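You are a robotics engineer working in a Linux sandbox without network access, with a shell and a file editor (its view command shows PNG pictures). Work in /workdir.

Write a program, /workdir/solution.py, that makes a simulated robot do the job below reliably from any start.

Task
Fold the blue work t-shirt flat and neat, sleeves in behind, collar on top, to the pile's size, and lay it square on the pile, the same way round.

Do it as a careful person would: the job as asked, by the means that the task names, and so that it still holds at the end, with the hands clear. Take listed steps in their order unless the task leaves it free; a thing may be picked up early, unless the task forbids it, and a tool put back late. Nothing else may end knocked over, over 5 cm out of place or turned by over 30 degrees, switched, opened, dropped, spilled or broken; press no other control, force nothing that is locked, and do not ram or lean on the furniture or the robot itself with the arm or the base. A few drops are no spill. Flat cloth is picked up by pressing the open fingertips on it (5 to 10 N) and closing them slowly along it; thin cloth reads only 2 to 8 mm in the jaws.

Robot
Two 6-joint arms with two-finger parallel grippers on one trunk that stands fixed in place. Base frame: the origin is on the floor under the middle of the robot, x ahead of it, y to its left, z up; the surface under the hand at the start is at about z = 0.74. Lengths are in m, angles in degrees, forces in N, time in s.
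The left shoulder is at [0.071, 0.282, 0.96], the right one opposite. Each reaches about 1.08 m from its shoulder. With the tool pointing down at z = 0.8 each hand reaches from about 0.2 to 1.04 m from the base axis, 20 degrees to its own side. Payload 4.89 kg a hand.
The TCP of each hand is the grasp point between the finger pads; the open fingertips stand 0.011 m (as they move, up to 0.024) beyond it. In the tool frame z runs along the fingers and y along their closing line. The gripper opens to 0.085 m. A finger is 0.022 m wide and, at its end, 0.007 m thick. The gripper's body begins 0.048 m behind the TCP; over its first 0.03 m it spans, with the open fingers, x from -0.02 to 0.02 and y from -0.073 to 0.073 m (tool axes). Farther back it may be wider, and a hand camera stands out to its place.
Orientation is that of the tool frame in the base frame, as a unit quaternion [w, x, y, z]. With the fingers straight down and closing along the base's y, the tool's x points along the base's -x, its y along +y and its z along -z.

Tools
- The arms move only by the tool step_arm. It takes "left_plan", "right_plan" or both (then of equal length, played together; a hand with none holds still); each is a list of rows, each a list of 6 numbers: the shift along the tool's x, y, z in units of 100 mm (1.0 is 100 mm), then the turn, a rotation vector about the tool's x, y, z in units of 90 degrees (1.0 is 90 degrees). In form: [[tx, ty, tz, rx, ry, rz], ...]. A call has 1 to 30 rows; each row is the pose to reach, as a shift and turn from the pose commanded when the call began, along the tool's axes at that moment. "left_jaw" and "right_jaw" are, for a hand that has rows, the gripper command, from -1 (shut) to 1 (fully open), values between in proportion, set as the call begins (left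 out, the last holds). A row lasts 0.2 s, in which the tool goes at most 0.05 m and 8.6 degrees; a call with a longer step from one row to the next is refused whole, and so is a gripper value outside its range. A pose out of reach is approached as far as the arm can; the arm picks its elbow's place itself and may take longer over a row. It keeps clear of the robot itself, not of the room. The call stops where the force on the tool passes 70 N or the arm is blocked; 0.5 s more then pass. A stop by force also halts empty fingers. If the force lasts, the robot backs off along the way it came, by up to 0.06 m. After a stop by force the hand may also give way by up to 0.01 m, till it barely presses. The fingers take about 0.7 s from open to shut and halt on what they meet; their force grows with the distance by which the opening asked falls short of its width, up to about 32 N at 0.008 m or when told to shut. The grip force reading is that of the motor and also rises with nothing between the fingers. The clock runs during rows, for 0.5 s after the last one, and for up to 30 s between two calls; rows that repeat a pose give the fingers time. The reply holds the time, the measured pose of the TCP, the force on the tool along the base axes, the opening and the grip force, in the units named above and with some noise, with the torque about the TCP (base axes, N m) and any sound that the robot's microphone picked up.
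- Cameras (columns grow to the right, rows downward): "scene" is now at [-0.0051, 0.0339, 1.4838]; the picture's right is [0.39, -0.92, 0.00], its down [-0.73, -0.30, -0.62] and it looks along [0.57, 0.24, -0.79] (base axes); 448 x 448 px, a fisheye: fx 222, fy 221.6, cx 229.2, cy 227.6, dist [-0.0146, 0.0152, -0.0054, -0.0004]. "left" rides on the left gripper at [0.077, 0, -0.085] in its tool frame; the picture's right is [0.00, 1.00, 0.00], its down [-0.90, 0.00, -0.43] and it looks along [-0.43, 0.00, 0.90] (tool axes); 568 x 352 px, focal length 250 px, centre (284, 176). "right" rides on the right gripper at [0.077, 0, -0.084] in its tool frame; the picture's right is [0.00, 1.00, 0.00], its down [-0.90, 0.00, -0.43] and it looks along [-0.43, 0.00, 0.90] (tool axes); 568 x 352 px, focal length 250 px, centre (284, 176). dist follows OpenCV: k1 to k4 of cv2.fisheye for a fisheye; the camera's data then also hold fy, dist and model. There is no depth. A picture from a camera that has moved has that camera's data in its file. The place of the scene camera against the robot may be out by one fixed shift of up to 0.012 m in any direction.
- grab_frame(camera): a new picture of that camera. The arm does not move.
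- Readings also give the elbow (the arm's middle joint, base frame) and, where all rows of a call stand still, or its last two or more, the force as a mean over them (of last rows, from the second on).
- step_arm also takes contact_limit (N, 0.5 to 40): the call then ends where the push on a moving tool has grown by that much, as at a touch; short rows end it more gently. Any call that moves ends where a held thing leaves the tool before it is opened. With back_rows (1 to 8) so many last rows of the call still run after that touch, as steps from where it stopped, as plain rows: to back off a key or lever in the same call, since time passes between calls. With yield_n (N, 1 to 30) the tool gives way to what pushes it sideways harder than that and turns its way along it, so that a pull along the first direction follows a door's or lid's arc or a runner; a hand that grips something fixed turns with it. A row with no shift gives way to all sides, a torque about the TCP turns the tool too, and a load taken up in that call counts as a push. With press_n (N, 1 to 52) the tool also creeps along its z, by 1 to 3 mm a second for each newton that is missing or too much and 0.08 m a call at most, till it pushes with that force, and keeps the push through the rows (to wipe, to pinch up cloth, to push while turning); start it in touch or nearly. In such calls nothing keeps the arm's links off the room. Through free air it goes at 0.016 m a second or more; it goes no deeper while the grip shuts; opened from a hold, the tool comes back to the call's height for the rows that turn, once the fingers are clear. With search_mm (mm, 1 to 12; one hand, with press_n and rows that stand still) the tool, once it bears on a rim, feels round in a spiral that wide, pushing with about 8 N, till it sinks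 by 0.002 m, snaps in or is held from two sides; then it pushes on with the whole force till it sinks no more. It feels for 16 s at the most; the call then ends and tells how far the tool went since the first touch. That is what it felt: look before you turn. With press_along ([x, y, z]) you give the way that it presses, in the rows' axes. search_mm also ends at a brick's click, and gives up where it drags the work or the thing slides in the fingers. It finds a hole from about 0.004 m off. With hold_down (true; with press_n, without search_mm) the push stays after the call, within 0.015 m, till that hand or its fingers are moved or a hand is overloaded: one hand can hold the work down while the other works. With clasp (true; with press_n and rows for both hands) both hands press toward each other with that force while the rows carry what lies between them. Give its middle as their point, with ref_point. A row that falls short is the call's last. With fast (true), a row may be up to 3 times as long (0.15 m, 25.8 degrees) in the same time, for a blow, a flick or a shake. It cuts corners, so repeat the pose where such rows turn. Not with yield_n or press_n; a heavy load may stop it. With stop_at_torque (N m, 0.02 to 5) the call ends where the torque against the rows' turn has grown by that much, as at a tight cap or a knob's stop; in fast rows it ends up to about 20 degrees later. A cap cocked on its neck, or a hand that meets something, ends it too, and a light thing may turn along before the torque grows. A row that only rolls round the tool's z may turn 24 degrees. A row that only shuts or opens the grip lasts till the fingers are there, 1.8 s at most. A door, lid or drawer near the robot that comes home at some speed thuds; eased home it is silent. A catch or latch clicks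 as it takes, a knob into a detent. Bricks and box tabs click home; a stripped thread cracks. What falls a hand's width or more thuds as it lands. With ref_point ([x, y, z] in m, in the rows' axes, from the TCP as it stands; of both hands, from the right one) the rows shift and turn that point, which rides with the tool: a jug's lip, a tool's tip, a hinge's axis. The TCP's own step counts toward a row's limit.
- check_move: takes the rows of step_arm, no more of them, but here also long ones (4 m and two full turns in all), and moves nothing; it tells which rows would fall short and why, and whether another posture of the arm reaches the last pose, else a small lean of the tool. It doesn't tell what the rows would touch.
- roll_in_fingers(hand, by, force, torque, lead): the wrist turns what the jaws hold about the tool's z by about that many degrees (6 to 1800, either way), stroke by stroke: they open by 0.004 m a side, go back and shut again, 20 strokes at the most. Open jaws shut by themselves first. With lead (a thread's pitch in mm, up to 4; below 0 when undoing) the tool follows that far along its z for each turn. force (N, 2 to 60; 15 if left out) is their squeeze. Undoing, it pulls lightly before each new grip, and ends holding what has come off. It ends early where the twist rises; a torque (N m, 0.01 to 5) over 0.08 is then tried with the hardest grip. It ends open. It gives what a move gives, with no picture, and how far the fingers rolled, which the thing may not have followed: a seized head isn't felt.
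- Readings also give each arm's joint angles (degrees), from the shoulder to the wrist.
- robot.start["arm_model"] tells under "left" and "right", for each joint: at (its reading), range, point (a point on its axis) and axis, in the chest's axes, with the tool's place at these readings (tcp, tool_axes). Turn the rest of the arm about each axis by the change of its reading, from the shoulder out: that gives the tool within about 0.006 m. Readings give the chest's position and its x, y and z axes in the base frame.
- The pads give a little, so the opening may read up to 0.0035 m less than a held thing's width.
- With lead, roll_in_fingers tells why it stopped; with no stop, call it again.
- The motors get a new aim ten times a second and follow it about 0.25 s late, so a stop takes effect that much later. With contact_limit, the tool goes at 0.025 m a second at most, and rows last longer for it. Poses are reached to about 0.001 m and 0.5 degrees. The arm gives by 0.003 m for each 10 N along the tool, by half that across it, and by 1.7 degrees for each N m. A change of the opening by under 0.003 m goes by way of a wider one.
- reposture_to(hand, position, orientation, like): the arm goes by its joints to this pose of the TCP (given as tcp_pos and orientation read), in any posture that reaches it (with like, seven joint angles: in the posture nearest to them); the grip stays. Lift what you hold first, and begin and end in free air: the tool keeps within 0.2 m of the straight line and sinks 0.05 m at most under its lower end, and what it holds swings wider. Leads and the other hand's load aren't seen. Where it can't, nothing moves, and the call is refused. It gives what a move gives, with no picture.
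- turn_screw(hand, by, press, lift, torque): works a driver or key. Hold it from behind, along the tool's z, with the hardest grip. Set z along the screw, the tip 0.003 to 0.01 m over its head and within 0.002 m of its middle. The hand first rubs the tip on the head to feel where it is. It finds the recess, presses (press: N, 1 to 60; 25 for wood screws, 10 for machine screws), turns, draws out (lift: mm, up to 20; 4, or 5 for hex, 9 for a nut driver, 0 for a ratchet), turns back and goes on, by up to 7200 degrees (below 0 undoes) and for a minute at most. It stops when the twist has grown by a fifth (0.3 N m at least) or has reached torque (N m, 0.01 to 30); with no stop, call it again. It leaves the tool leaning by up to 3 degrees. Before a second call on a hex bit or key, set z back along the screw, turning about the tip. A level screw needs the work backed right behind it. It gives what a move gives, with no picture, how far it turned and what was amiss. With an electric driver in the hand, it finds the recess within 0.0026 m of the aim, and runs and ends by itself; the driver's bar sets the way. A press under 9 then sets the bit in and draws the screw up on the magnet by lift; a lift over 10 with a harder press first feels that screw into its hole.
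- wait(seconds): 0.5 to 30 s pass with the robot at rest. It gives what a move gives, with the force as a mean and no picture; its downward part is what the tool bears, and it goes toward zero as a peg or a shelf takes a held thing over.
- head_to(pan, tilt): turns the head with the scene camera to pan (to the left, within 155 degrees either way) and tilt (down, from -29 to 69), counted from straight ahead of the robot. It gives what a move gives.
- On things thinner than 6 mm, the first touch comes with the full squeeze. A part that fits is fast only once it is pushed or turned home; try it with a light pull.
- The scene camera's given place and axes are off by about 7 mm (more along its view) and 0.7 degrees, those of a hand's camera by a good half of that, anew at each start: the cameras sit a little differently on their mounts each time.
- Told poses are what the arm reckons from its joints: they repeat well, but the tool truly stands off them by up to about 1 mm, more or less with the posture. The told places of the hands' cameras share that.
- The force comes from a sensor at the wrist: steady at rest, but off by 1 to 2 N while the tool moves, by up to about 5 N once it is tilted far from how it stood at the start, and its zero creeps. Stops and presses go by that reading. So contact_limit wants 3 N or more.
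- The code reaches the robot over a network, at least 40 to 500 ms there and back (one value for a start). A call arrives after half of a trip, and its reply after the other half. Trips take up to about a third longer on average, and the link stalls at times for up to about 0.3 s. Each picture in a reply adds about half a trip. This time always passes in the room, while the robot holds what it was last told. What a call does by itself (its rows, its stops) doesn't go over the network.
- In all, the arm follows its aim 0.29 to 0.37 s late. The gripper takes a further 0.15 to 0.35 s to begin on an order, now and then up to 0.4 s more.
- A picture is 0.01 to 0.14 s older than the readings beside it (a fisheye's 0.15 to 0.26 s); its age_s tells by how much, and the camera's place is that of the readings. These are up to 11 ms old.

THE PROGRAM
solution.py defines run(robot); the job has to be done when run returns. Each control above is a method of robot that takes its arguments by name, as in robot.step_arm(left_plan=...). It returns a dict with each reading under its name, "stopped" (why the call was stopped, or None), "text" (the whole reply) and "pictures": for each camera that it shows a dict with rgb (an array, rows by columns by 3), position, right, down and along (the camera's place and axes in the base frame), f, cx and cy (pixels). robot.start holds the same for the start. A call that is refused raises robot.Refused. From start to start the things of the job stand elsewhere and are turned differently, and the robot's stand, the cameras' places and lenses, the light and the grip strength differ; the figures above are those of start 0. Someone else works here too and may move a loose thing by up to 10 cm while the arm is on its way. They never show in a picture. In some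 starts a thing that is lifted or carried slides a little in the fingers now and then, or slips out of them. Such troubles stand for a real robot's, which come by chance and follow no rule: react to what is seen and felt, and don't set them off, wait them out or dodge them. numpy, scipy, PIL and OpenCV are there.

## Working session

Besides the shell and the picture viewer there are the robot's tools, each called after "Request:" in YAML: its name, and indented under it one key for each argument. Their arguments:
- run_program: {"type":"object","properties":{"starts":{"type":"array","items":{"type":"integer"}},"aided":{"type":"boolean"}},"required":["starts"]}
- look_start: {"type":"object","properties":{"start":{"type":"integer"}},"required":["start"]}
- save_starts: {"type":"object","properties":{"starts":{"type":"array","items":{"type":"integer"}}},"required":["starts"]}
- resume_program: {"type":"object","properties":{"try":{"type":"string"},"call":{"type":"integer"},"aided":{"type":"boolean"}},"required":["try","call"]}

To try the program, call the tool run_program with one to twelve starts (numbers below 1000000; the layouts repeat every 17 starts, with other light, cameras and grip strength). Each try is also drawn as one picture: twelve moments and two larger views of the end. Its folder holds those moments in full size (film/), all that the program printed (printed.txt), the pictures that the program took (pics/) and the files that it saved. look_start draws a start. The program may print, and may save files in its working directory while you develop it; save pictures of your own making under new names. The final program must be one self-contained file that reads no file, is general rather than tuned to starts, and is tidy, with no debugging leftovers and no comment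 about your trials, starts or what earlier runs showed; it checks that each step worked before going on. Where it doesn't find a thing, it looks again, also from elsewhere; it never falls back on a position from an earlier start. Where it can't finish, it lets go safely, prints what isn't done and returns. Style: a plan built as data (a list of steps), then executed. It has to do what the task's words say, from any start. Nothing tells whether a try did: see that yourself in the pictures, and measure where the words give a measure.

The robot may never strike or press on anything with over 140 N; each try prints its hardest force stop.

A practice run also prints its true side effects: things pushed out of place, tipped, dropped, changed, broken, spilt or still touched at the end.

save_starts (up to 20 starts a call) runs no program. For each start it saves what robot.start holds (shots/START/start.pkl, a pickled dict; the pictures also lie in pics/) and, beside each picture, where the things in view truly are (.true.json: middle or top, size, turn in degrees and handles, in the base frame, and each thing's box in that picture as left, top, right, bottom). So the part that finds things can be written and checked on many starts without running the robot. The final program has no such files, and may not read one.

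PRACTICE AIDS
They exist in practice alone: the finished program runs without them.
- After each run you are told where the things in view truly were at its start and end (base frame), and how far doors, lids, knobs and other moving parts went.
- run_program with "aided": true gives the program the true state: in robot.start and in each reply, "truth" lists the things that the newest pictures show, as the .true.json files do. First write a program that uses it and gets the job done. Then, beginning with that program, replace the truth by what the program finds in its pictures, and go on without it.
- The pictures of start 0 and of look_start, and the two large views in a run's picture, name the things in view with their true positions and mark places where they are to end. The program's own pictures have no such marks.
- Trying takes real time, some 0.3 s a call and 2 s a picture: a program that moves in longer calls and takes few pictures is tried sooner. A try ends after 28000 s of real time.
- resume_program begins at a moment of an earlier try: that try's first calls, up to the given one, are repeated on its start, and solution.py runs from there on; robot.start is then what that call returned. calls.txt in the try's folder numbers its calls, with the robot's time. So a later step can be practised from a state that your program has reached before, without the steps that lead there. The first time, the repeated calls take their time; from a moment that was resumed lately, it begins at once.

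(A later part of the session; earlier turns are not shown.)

Request:
run_program:
  starts: [218,221,223,225,227,229,232,233]

```text
start 218: the program ran to its end; ended at 210 s after 112 calls; force stops 0; side effects: none; picture: runs/031_start218/film.png
truly, at the start (base frame, m): blue work t-shirt middle [0.373, -0.162, 0.781], its own corners (two of the hem, then the upper outer ends) [[0.235, -0.125, 0.742], [0.372, -0.144, 0.741], [0.29, -0.242, 0.743], [0.3, -0.087, 0.741]], the middle of its top edge [0.513, -0.164, 0.749], 13% lying open; folded work t-shirt middle [0.502, -0.54, 0.769], turned -106.0 degrees; folded work t-shirt middle [0.502, -0.542, 0.749], turned -108.0 degrees
truly, at the end (base frame, m): blue work t-shirt middle [0.54, 0.122, 0.768], its own corners (two of the hem, then the upper outer ends) [[0.557, -0.151, 0.748], [0.578, 0.202, 0.742], [0.546, -0.031, 0.741], [0.483, 0.203, 0.741]], the middle of its top edge [0.55, 0.049, 0.742], 18% lying open
{'roll': (-20, -15)}
Could not spread the shirt by its diagonal: the shirt has moved
Could not spread the shirt by its diagonal: the shirt has moved
Could not spread the shirt by its diagonal: the shirt has moved
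Could not bring the pile within reach of both hands: stopped in row 2 (right hand): the held thing left the tool; the commanded pose is now the measured one
Not done: bring the pile within reach of both hands; spread the shirt by its diagonal; spread the shirt by its sleeves; pinch the hem; lay the shirt out face up; pinch the shoulder on the first fold line; turn the shirt sideways; pinch the hem on the first fold line; fold the first side in behind; pinch the second fold line; fold the second side in behind; pinch the cross fold; fold the shirt onto the pile; check the folded shirt

start 221: the program ran to its end; ended at 344 s after 185 calls; force stops 0; side effects: none; picture: runs/031_start221/film.png
truly, at the start (base frame, m): blue work t-shirt middle [0.715, 0.051, 0.781], its own corners (two of the hem, then the upper outer ends) [[0.584, 0.108, 0.742], [0.717, 0.069, 0.741], [0.622, -0.017, 0.743], [0.654, 0.136, 0.741]], the middle of its top edge [0.853, 0.029, 0.749], 13% lying open; folded work t-shirt middle [0.838, -0.392, 0.769], turned -73.0 degrees; folded work t-shirt middle [0.842, -0.399, 0.749], turned -76.0 degrees
truly, at the end (base frame, m): blue work t-shirt middle [0.826, -0.393, 0.795], its own corners (two of the hem, then the upper outer ends) [[0.939, -0.324, 0.786], [0.983, -0.389, 0.781], [0.871, -0.362, 0.794], [0.904, -0.433, 0.798]], the middle of its top edge [0.98, -0.319, 0.781], 26% lying open
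{'roll': (-20, -15)}
The shirt lies folded on the pile.

start 223: the program ran to its end; ended at 356 s after 208 calls; force stops 0; side effects: tee pile was pushed out of place; picture: runs/031_start223/film.png
truly, at the start (base frame, m): blue work t-shirt middle [0.408, -0.195, 0.781], its own corners (two of the hem, then the upper outer ends) [[0.283, -0.127, 0.742], [0.411, -0.177, 0.741], [0.309, -0.254, 0.743], [0.354, -0.105, 0.741]], the middle of its top edge [0.544, -0.229, 0.749], 13% lying open; folded work t-shirt middle [0.487, -0.538, 0.769], turned -84.0 degrees; folded work t-shirt middle [0.492, -0.54, 0.749], turned -87.0 degrees
truly, at the end (base frame, m): blue work t-shirt middle [0.538, -0.438, 0.793], its own corners (two of the hem, then the upper outer ends) [[0.672, -0.283, 0.792], [0.663, -0.45, 0.795], [0.608, -0.444, 0.789], [0.614, -0.433, 0.8]], the middle of its top edge [0.725, -0.441, 0.783], 28% lying open; folded work t-shirt middle [0.556, -0.444, 0.769], turned -84.0 degrees; folded work t-shirt middle [0.56, -0.446, 0.749], turned -87.0 degrees
{}
Could not bring the pile within reach of both hands: stopped in row 2 (right hand): the held thing left the tool; the commanded pose is now the measured one
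The shirt lies folded on the pile.

start 225: the program ran to its end; ended at 630 s after 321 calls; force stops 0; side effects: none; picture: runs/031_start225/film.png
truly, at the start (base frame, m): blue work t-shirt middle [0.799, 0.089, 0.781], its own corners (two of the hem, then the upper outer ends) [[0.657, 0.08, 0.742], [0.792, 0.106, 0.741], [0.747, -0.014, 0.743], [0.706, 0.137, 0.741]], the middle of its top edge [0.932, 0.132, 0.749], 13% lying open
truly, at the end (base frame, m): blue work t-shirt middle [0.699, 0.165, 0.77], its own corners (two of the hem, then the upper outer ends) [[0.675, 0.012, 0.741], [0.792, 0.14, 0.744], [0.701, 0.167, 0.797], [0.705, 0.206, 0.75]], the middle of its top edge [0.664, 0.105, 0.762], 19% lying open
{'roll': (-20, -15)}
Could not pinch the second fold line: the fingers hold too little cloth
Could not check the folded shirt: it is too large
Could not spread the shirt by its sleeves: the hem does not come to lie open
Not done: spread the shirt by its sleeves; pinch the hem; lay the shirt out face up; pinch the shoulder on the first fold line; turn the shirt sideways; pinch the hem on the first fold line; fold the first side in behind; pinch the second fold line; fold the second side in behind; pinch the cross fold; fold the shirt onto the pile; check the folded shirt

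start 227: the program ran to its end; ended at 283 s after 180 calls; force stops 0; side effects: none; picture: runs/031_start227/film.png
truly, at the start (base frame, m): blue work t-shirt middle [0.527, 0.036, 0.781], its own corners (two of the hem, then the upper outer ends) [[0.398, 0.096, 0.742], [0.53, 0.054, 0.741], [0.433, -0.03, 0.743], [0.468, 0.123, 0.741]], the middle of its top edge [0.665, 0.011, 0.749], 13% lying open; folded work t-shirt middle [0.514, -0.379, 0.769], turned -104.0 degrees; folded work t-shirt middle [0.515, -0.382, 0.749], turned -107.0 degrees
truly, at the end (base frame, m): blue work t-shirt middle [0.5, -0.354, 0.792], its own corners (two of the hem, then the upper outer ends) [[0.68, -0.294, 0.792], [0.628, -0.435, 0.792], [0.59, -0.376, 0.786], [0.554, -0.403, 0.799]], the middle of its top edge [0.68, -0.4, 0.781], 28% lying open
{'roll': (-20, -15)}
The shirt lies folded on the pile.

start 229: the program ran to its end; ended at 342 s after 188 calls; force stops 0; side effects: none; picture: runs/031_start229/film.png
truly, at the start (base frame, m): blue work t-shirt middle [0.824, 0.298, 0.781], its own corners (two of the hem, then the upper outer ends) [[0.701, 0.37, 0.742], [0.828, 0.316, 0.741], [0.723, 0.242, 0.743], [0.773, 0.39, 0.741]], the middle of its top edge [0.958, 0.26, 0.749], 13% lying open; folded work t-shirt middle [0.856, -0.039, 0.769], turned -97.0 degrees; folded work t-shirt middle [0.86, -0.051, 0.749], turned -99.0 degrees
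truly, at the end (base frame, m): blue work t-shirt middle [0.809, -0.047, 0.792], its own corners (two of the hem, then the upper outer ends) [[0.973, 0.01, 0.792], [0.947, -0.096, 0.785], [0.9, -0.09, 0.789], [0.863, -0.07, 0.803]], the middle of its top edge [0.991, -0.048, 0.781], 29% lying open
{}
The shirt lies folded on the pile.

start 232: the program ran to its end; ended at 431 s after 252 calls; force stops 0; side effects: none; picture: runs/031_start232/film.png
truly, at the start (base frame, m): blue work t-shirt middle [0.564, 0.065, 0.781], its own corners (two of the hem, then the upper outer ends) [[0.436, 0.127, 0.742], [0.567, 0.083, 0.741], [0.469, 0.001, 0.743], [0.506, 0.153, 0.741]], the middle of its top edge [0.701, 0.038, 0.749], 13% lying open; folded work t-shirt middle [0.608, -0.291, 0.769], turned -89.0 degrees; folded work t-shirt middle [0.614, -0.299, 0.749], turned -92.0 degrees
truly, at the end (base frame, m): blue work t-shirt middle [0.877, 0.211, 0.754], its own corners (two of the hem, then the upper outer ends) [[0.923, 0.613, 0.742], [0.662, 0.312, 0.742], [0.894, -0.064, 0.745], [0.674, 0.273, 0.748]], the middle of its top edge [0.941, 0.121, 0.781], 35% lying open; folded work t-shirt middle [0.608, -0.292, 0.769], turned -89.0 degrees; folded work t-shirt middle [0.614, -0.299, 0.749], turned -92.0 degrees
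{}
Could not check the folded shirt: it is creased
Could not pinch the hem: the hem does not lie open
Not done: pinch the hem; lay the shirt out face up; pinch the shoulder on the first fold line; turn the shirt sideways; pinch the hem on the first fold line; fold the first side in behind; pinch the second fold line; fold the second side in behind; pinch the cross fold; fold the shirt onto the pile; check the folded shirt

start 233: the program ran to its end; ended at 314 s after 190 calls; force stops 0; side effects: none; picture: runs/031_start233/film.png
truly, at the start (base frame, m): blue work t-shirt middle [0.707, -0.117, 0.781], its own corners (two of the hem, then the upper outer ends) [[0.579, -0.054, 0.742], [0.71, -0.099, 0.741], [0.611, -0.18, 0.743], [0.65, -0.029, 0.741]], the middle of its top edge [0.844, -0.145, 0.749], 13% lying open; folded work t-shirt middle [0.709, -0.379, 0.769], turned -87.0 degrees; folded work t-shirt middle [0.714, -0.384, 0.749], turned -89.0 degrees
truly, at the end (base frame, m): blue work t-shirt middle [0.698, -0.377, 0.797], its own corners (two of the hem, then the upper outer ends) [[0.798, -0.283, 0.789], [0.841, -0.441, 0.782], [0.775, -0.389, 0.793], [0.793, -0.31, 0.811]], the middle of its top edge [0.881, -0.348, 0.781], 28% lying open
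{}
The shirt lies folded on the pile.
```

```bash
cd /workdir; wc -l dev/*.py | tail -80; cat dev/mk.sh
```

```text
    69 dev/base.py
   306 dev/core.py
   276 dev/core_023.py
   294 dev/core_029.py
    12 dev/crop.py
    22 dev/dbg.py
    20 dev/e1.py
   122 dev/e10.py
    13 dev/e11.py
    19 dev/e2.py
    34 dev/e3.py
    30 dev/e4.py
    41 dev/e5.py
    33 dev/e6.py
    19 dev/e7.py
    19 dev/e8.py
    13 dev/e9.py
    12 dev/ed.py
    17 dev/fin.py
   162 dev/find.py
   143 dev/find_029.py
     9 dev/hangz.py
    18 dev/insp.py
   639 dev/job.py
   470 dev/job_023.py
   589 dev/job_026.py
   592 dev/job_029.py
   614 dev/job_030.py
   639 dev/job_031.py
   413 dev/job_old.py
     3 dev/lay.py
    25 dev/m10.py
    81 dev/m11.py
    28 dev/mock.py
    15 dev/mont.py
    32 dev/off.py
    18 dev/pk.py
    28 dev/pre.py
    14 dev/strip.py
    11 dev/ten.py
    18 dev/top.py
    21 dev/util.py
     3 dev/var.py
    18 dev/var_old.py
    93 dev/vis.py
   114 dev/xp.py
  6181 total
cd /workdir; (cat dev/core.py dev/vis.py dev/find.py dev/job.py dev/dbg.py dev/e11.py; [ -f dev/var.py ] && cat dev/var.py; if [ -n "$1" ]; then L=$(grep "^@ .*$2" runs/$1/log.txt | head -1); echo "$L" >&2; echo "RESUME=$(echo "$L" | cut -d" " -f3-)"; else echo RESUME=None; fi) > solution.py; python3 -c "import solution"; date
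```

```bash
cd /workdir/dev; cat core.py vis.py
```

```text
from collections import namedtuple

import numpy as np
import cv2
from scipy import ndimage
from scipy.spatial.transform import Rotation

HANDS = ("left", "right")
OTHER = {"left": "right", "right": "left"}
SIDE = {"left": 1.0, "right": -1.0}
DOWN = np.diag([-1.0, 1.0, -1.0])
UP = np.array([0.0, 0.0, 1.0])
FULL_OPEN = 0.085
GIVE = 0.0003
TABLE_Z = 0.74
MAST = np.array([-0.05, 0.0])
LEANS = np.array([(out, across) for out in range(-40, 111, 10) for across in range(-40, 41, 10)], float)


class Trouble(Exception):
    """A step did not work."""


class Missed(Trouble):
    """A step did not work, but it can simply be tried again."""


def unit(v):
    return np.asarray(v, float) / (np.linalg.norm(v, axis=-1, keepdims=True) + 1e-12)


def heading(v):
    return np.degrees(np.arctan2(v[1], v[0]))


def direction(degrees):
    return np.stack([np.cos(np.radians(degrees)), np.sin(np.radians(degrees))], -1)


def wrap(degrees, period=360.0):
    return (degrees + period / 2) % period - period / 2


# ---------------------------------------------------------------- arms
# A pose is [x, y, z, spin, lean_x, lean_y]: the downward tool is spun about the
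# vertical, then its tip leans along the lean vector (degrees).

def pose(xy, z, spin=0.0, lean=(0.0, 0.0)):
    return np.array([xy[0], xy[1], z, spin, lean[0], lean[1]], float)


def moved(p, xy=None, z=None, turn=0.0):
    """The pose p at another place, turned about the vertical."""
    lean = np.hypot(p[4], p[5]) * direction(heading(p[4:]) + turn)
    return pose(p if xy is None else xy, p[2] if z is None else z, p[3] + turn, lean)


def backed(p, distance):
    """The pose p drawn back along the tool."""
    return p - np.r_[distance * axes_of(p)[:, 2], 0, 0, 0]


def axes_of(poses):
    flat = np.reshape(poses, (-1, 6))
    zero = np.zeros(len(flat))
    lean = Rotation.from_rotvec(np.c_[flat[:, 5], -flat[:, 4], zero], degrees=True)
    spin = Rotation.from_rotvec(np.c_[zero, zero, flat[:, 3]], degrees=True)
    return (lean.as_matrix() @ spin.as_matrix() @ DOWN).reshape(np.shape(poses)[:-1] + (3, 3))


def pose_of(place, axes, spin):
    """The pose with these tool axes; its spin is counted near the given one."""
    lean = np.degrees(np.arccos(np.clip(-axes[2, 2], -1, 1))) * unit(axes[:2, 2])
    spun = DOWN @ axes_of(pose(place, 0, 0, lean)).T @ axes @ DOWN
    return pose(place, place[2], spin + wrap(heading(spun[:, 0]) - spin), lean)


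def swung(p, *leans):
    """The pose p swung by each lean in turn about the place where its shut fingertips met the table."""
    turn = np.eye(3)
    for lean in leans:
        turn = axes_of(pose(p, 0, 0, lean)) @ DOWN @ turn
    return pose_of(p[:3] + tip_reach(0) * (turn @ UP - UP), turn @ axes_of(p), p[3])


def arm_base(hand):
    return np.array([0.06, 0.42 * SIDE[hand], 0.96])


def arm_shape(hand, poses):
    """Balls (middles, radii) that cover the arm, and how well the joints allow the poses."""
    side, base, axes = SIDE[hand], arm_base(hand), axes_of(poses)
    tcp, x, y, z = poses[..., :3], axes[..., 0], axes[..., 1], axes[..., 2]
    wrist3 = tcp - 0.242 * z
    out = wrist3 - base
    radius = np.hypot(out[..., 0], out[..., 1])
    turn = np.arctan2(out[..., 1], out[..., 0]) + side * np.arcsin(0.134 / np.maximum(radius, 0.134))
    ahead = np.stack([np.cos(turn), np.sin(turn), 0 * turn], -1)
    across = np.cross(UP, ahead)
    link = np.cross(z, across)
    wrist2 = wrist3 - 0.1 * unit(link)
    wrist1 = wrist2 + side * 0.127 * across
    far, high = np.sum((wrist2 - base) * ahead, -1), wrist2[..., 2] - base[2]
    span = np.hypot(far, high)
    rise = np.arctan2(high, far) + np.arccos(np.clip((span ** 2 + 0.425 ** 2 - 0.392 ** 2) / (0.85 * span), -1, 1))
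    elbow = base + 0.425 * (np.cos(rise)[..., None] * ahead + np.sin(rise)[..., None] * UP)
    inward = -side * 0.138 * across
    balls = [(base + inward + (elbow - base) * k / 4, 0.06) for k in range(5)]
    balls += [(elbow + (wrist1 - elbow) * k / 4, 0.055 if k in (0, 4) else 0.045) for k in range(5)]
    balls += [(wrist2, 0.055), (wrist3, 0.055), (tcp - 0.16 * z, 0.045), (tcp - 0.1 * z, 0.045),
              (tcp - 0.06 * z + 0.04 * y, 0.027), (tcp - 0.06 * z - 0.04 * y, 0.027),
              (tcp + 0.08 * x - 0.092 * z, 0.028), (tcp, 0.003)]
    middles, radii = np.stack([b[0] for b in balls], -2), np.array([b[1] for b in balls])
    roll = np.degrees(np.arccos(np.clip(-np.sum(unit(link) * x, -1), -1, 1)))
    own = ball_gap(middles[..., :5, :], radii[:5], middles[..., 12:, :], radii[12:])
    mast = np.min(np.linalg.norm(middles[..., :2] - MAST, axis=-1) - radii, axis=-1)
    ease = np.min([0.808 - span, span - 0.16, radius - 0.22, (166 - roll) / 100, own - 0.02, mast - 0.1,
                   np.linalg.norm(link, axis=-1) - 0.4], axis=0)
    return middles, radii, ease


def ball_gap(a, a_radii, b, b_radii):
    apart = np.sqrt(np.abs(np.sum(a * a, -1)[..., None] + np.sum(b * b, -1)[..., None, :] - 2 * a @ b.swapaxes(-1, -2)))
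    return np.min(apart - a_radii[:, None] - b_radii, axis=(-1, -2))


def arms_gap(poses):
    return ball_gap(*arm_shape("left", poses["left"])[:2], *arm_shape("right", poses["right"])[:2])


class Table:
    """The table top; walls stand along its far and left edges."""

    def __init__(self, near=0.0, far=2.0, right=-2.0, left=2.0):
        self.near, self.far, self.right, self.left = near, far, right, left

    def inside(self, xy):
        x, y = np.moveaxis(np.asarray(xy), -1, 0)[:2]
        return np.min([x - self.near, self.far - x, y - self.right, self.left - y], axis=0)

    def ease(self, hand, poses):
        """Positive where the arm reaches the poses, clear of the table, what lies on it and the walls."""
        middles, radii, ease = arm_shape(hand, poses)
        room = np.min([self.far - middles[..., 0], self.left - middles[..., 1],
                       middles[..., 2] - TABLE_Z - 0.06 * (np.arange(len(radii)) < 12)], axis=0) - radii
        return np.minimum(ease, room.min(-1))

    def strain(self, hand, poses, other, slack=0.0):
        """By how much the poses are out of reach or too near the room or the other arm."""
        gap = arms_gap({hand: poses, OTHER[hand]: other})
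        return np.maximum(slack / 4 - self.ease(hand, poses), 0) + np.maximum(0.03 + slack - gap, 0)

    def leaned(self, hand, path, other):
        """The path with as little and as even a lean added as keeps it free of strain."""
        out = outward(hand, path)
        frames = np.stack([out, out[:, ::-1] * [-1, 1]], 1)
        tries = np.repeat(path[:, None], len(LEANS), 1)
        tries[..., 4:] += LEANS @ frames
        costs = self.strain(hand, tries, other[:, None], 0.02)
        costs = 2e3 * costs + 1e6 * costs ** 2 + np.linalg.norm(LEANS, axis=1) / 10
        costs[-1] *= 8
        change = np.sum((LEANS[:, None] - LEANS) ** 2, -1) / 30
        total, links = np.where(np.any(LEANS, 1), np.inf, 0), []
        for cost in costs[1:]:
            links.append((total + change).argmin(1))
            total = (total + change).min(1) + cost
        picks = [total.argmin()]
        for link in links[::-1]:
            picks.insert(0, link[picks[0]])
        best = tries[np.arange(len(path)), picks]
        allowed = self.strain(hand, best, other, 0.01)
        for _ in range(6):
            trial = best.copy()
            trial[1:-1] = (path + ndimage.uniform_filter1d(best - path, 3, axis=0))[1:-1]
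            fine = self.strain(hand, trial, other, 0.01) <= allowed
            best[fine] = trial[fine]
        return best

    def trace(self, stops, moving):
        """Closely spaced poses through each hand's stops, leaned where needed, and the worst strain left."""
        marks = np.r_[0, np.cumsum(np.floor(row_counts(stops, 0.03, 10.0)) + 1)]
        paths = {hand: resample(stops[hand], marks, np.arange(marks[-1] + 1)) for hand in HANDS}
        for hand in [*moving] * len(moving):
            if self.strain(hand, paths[hand], paths[OTHER[hand]])[1:].any():
                paths[hand] = self.leaned(hand, paths[hand], paths[OTHER[hand]])
        strain = np.max([self.strain(hand, paths[hand], paths[OTHER[hand]]) for hand in moving], axis=0)
        return {hand: paths[hand] for hand in moving}, strain.max() - strain[0]


def outward(hand, poses):
    return unit(np.asarray(poses)[..., :2] - arm_base(hand)[:2])


class Arms:
    """Moves the hands along ways given in the base frame."""

    def __init__(self, robot):
        self.robot, self.now, self.table = robot, robot.start, Table()
        self.aim = {hand: self.measured(hand) for hand in HANDS}

    def measured(self, hand):
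        w, x, y, z = self.now[hand + "_orientation"]
        axes, place = Rotation.from_quat([x, y, z, w]).as_matrix(), self.now[hand + "_tcp_pos"]
        return pose_of(place, axes, heading(outward(hand, place)) + 10 * SIDE[hand])

    def commanded(self, hand, rows, press):
        """The pose that the robot aims at after these rows; the next call's rows count from it."""
        asked, reached = rows[-1], self.measured(hand)
        miss = np.abs(asked - reached)
        if self.now["stopped"] or miss[3:].max() > 4 or (miss[:3].max() > 0.01 and not press):
            return reached
        if press or (len(rows) > 2 and np.allclose(rows[-3], asked)):
            return np.r_[reached[:3] + GIVE * press * axes_of(asked)[:, 2], asked[3:]]
        return asked

    def force(self, hand):
        return np.array(self.now[hand + "_ft_force"])

    def width(self, hand):
        return self.now[hand + "_width"]

    def play(self, rows, jaws=None, **options):
        """Runs one pose a row. Returns why the arms stopped, or None."""
        for first in range(0, len(next(iter(rows.values()))), 30):
            call = dict(options)
            for hand, path in rows.items():
                part, axes = np.array(path[first:first + 30]), axes_of(self.aim[hand])
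                shifts = (part[:, :3] - self.aim[hand][:3]) @ axes * 10
                turns = Rotation.from_matrix(axes.T @ axes_of(part)).as_rotvec(degrees=True) / 90
                call[hand + "_plan"] = np.c_[shifts, turns].tolist()
                if jaws and hand in jaws:
                    call[hand + "_jaw"] = float(np.clip(2 * jaws[hand] / FULL_OPEN - 1, -1, 1))
            self.now = self.robot.step_arm(**call)
            for hand, path in rows.items():
                self.aim[hand] = self.commanded(hand, np.array(path[first:first + 30]), options.get("press_n", 0))
            if self.now["stopped"]:
                return self.now["stopped"]
        return None

    def trace(self, ways):
        count = len(next(iter(ways.values())))
        stops = {hand: np.array([self.aim[hand], *ways.get(hand, [self.aim[hand]] * count)]) for hand in HANDS}
        return self.table.trace(stops, sorted(ways, reverse=True))

    def go(self, ways, speed=0.24, jaws=None, rest=0, **options):
        """Moves each hand through its waypoints, the hands in step."""
        paths, strain = self.trace(ways)
        if strain > 0.008:
            raise Trouble("the arms find no free way")
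        marks = np.r_[0, np.cumsum(row_counts(paths, speed * 0.2, 20.0 if "fast" in options else 8.0))]
        at = np.r_[np.linspace(0, marks[-1], int(marks[-1]) + 2)[1:], [marks[-1]] * rest]
        rows = {hand: resample(path, marks, at) for hand, path in paths.items()}
        stopped = self.play(rows, jaws, **options)
        if stopped and "left the tool" in stopped and min(self.width(hand) for hand in HANDS) > 0.02:
            return self.go({hand: way[-1:] for hand, way in ways.items()}, speed, jaws, rest, **options)
        if stopped:
            raise Trouble(stopped)
        for hand, path in paths.items():
            if np.linalg.norm(path[-1, :3] - self.measured(hand)[:3]) > 0.02:
                raise Trouble(f"the {hand} hand fell short of its aim")

    def grip(self, hands, opening, rows=1, **options):
        self.play({hand: [self.aim[hand]] * rows for hand in hands}, dict.fromkeys(hands, opening), **options)


def row_counts(paths, step, turn):
    """How many rows each stretch of the paths takes."""
    steps = [np.diff(path, axis=0) for path in paths.values()]
    return np.max([np.maximum(np.linalg.norm(s[:, :3], axis=1) / step,
                              1.1 * np.linalg.norm(s[:, 3:], axis=1) / turn) for s in steps], axis=0)


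def resample(points, marks, at):
    return np.stack([np.interp(at, marks, column) for column in np.transpose(points)], -1)


def tip_reach(opening):
    """How far the fingertips stand beyond the TCP."""
    return 0.024 - 0.013 * (opening / FULL_OPEN) ** 2.6


def grasp_choices(table, hand, spot, z, strict, turn):
    """Poses that set both fingertips down at the spot and leave room for the turn to come; the cheapest first."""
    xy, closing, z = spot.xy, spot.closing, z + tip_reach(spot.opening)
    ahead = heading(outward(hand, xy))
    spin, tilt = (g.ravel() for g in np.meshgrid(ahead + wrap(closing + 90 + np.arange(0, 360, 10.0) - ahead),
                                                 [0, 10, 20, 28, 35, 40, -10, -20, -30, -40]))
    poses = np.c_[np.tile([xy[0], xy[1], z], (len(spin), 1)), spin, tilt[:, None] * direction(spin)]
    twist = np.maximum(np.abs(spin + 0.3 * turn - ahead), np.abs(spin + 0.7 * turn - ahead))
    cost = strict * np.abs(wrap(spin + 90 - closing, 180)) + np.abs(tilt - spot.tilt) + tilt ** 2 / 200 + 0.1 * twist
    cost[(table.ease(hand, poses) < 0) | (twist > 125)] = np.inf
    best = np.argsort(cost)[:60]
    return poses[best], cost[best]


def choose_grasps(table, spots, z, standing, strict=1.0, turn=0.0):
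    """A pose for each hand's spot on the level z, with the arms clear of each other."""
    found = {hand: grasp_choices(table, hand, spots[hand], z, strict, turn) if hand in spots
             else (standing[hand][None], np.zeros(1)) for hand in HANDS}
    (left, left_cost), (right, right_cost) = found["left"], found["right"]
    gap = arms_gap({"left": left[:, None], "right": right[None]})
    cost = np.where(gap > 0.034, left_cost[:, None] + right_cost + 500 * np.maximum(0.08 - gap, 0), np.inf)
    if not np.isfinite(cost.min()):
        raise Trouble("the cloth lies out of reach")
    picks = dict(zip(HANDS, np.unravel_index(cost.argmin(), cost.shape)))
    return {hand: found[hand][0][picks[hand]] for hand in spots}


# ---------------------------------------------------------------- seeing
CELL = 0.0025
NECK = np.array([(-0.016, 0.001), (-0.011, 0.04), (0.0, 0.075), (-0.013, 0.09), (-0.04, 0.15), (-0.06, 0.19)])


def project(camera, points):
    """Pixels of points in the base frame; those behind the camera fall outside the picture."""
    offset = np.asarray(points, float) - camera["position"]
    x, y, z = (offset @ np.asarray(camera[axis]) for axis in ("right", "down", "along"))
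    scale = 1 / np.maximum(z, 1e-6)
    if camera.get("model") == "fisheye":
        angle = np.arctan2(np.hypot(x, y), z)
        scale = angle * np.polyval([*camera["dist"][::-1], 1], angle ** 2) / (np.hypot(x, y) + 1e-12)
        scale = np.where(angle < 1.1, scale, 1e6)
    return np.stack([camera["cx"] + camera["f"] * scale * x,
                     camera["cy"] + camera.get("fy", camera["f"]) * scale * y], -1)


class View:
    """Pictures laid out as a map of a level plane; the first picture that shows a cell gives its colour."""

    def __init__(self, cameras, low, high, z, balls=()):
        self.low, self.z = np.array(low, float), z
        self.xy = np.stack(np.meshgrid(*(np.arange(a, b, CELL) for a, b in zip(low, high)), indexing="ij"), -1)
        self.seen = np.zeros(self.xy.shape[:2], bool)
        self.rgb = np.ones(self.seen.shape + (3,), np.float32)
        points = np.dstack([self.xy, np.full(self.seen.shape, z)])
        for camera in cameras:
            pixels = np.clip(project(camera, points), -9, 9999).astype(np.float32)
            rgb, free = balanced(camera)
            new = (cv2.remap(free, pixels, None, cv2.INTER_LINEAR) > 0.99) & ~self.seen
            rays = unit(points - camera["position"])
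            for middle, radius in balls:
                offset = middle - camera["position"]
                new &= rays @ offset < np.sqrt(max(offset @ offset - (radius + 0.015) ** 2, 0))
            self.rgb[new] = cv2.remap(rgb, pixels, None, cv2.INTER_LINEAR)[new]
            self.seen |= new
        smooth = cv2.GaussianBlur(self.rgb, (0, 0), 0.7)
        self.cloth = ndimage.binary_opening((blueness(smooth) > 0.14) & (smooth[..., 2] - smooth[..., 0] > 0.11))

    def cells(self, xy):
        return (np.asarray(xy) - self.low) / CELL

    def sample(self, field, xy):
        return ndimage.map_coordinates(field.astype(np.float32), np.moveaxis(self.cells(xy), -1, 0),
                                       order=1, mode="nearest")

    def area(self, polygon):
        corners = np.round(self.cells(polygon)[:, ::-1]).astype(np.int32)
        return cv2.fillPoly(np.zeros(self.seen.shape, np.uint8), [corners], 1) > 0

    def blobs(self, mask, least=0.004):
        """The connected parts of the mask, holes filled, the largest first."""
        labels = ndimage.label(mask)[0]
        sizes = np.bincount(labels.ravel()) * CELL ** 2
        return [ndimage.binary_fill_holes(labels == k) for k in np.argsort(-sizes) if k and sizes[k] > least]

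    def edge(self):
        """Where cloth is seen to end."""
        filled = ndimage.binary_fill_holes(self.cloth)
        return filled & ndimage.binary_dilation(self.seen & ~filled) & ndimage.binary_erosion(self.seen, iterations=4)

    def outline(self, blob):
        """Evenly spaced points anticlockwise round the blob."""
        contour = max(cv2.findContours(blob.astype(np.uint8), cv2.RETR_EXTERNAL, cv2.CHAIN_APPROX_NONE)[0], key=len)
        ring = ndimage.gaussian_filter1d(self.low + CELL * contour[:, 0, ::-1], 1.0, axis=0, mode="wrap")
        return spaced(np.vstack([ring, ring[:1]]))


def spaced(line):
    marks = np.r_[0, np.cumsum(np.linalg.norm(np.diff(line, axis=0), axis=1))]
    return resample(line, marks, np.arange(0, marks[-1], CELL))


def blueness(rgb):
    return (rgb[..., 2] - rgb[..., 0]) / (rgb[..., 2] + rgb[..., 0] + 0.05)


def balanced(camera):
    """The picture scaled so that its light grey is white, and where the fingers leave it free."""
    rgb = camera["rgb"].astype(np.float32)
    red = rgb[..., 0]
    rgb /= np.median(rgb[red >= np.percentile(red, 80)], axis=0)
    free = np.ones(red.shape, np.float32)
    if camera.get("model") != "fisheye":
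        smooth = cv2.GaussianBlur(rgb, (0, 0), 1.5)
        labels = ndimage.label((smooth[..., 2] < 0.3) & (blueness(smooth) < 0.15))[0]
        fingers = np.isin(labels, labels[-1][labels[-1] > 0])
        fingers[:int(camera["cy"] + 0.12 * camera["f"])] = False
        free[ndimage.binary_dilation(fingers, iterations=12)] = 0
    return rgb, free
```

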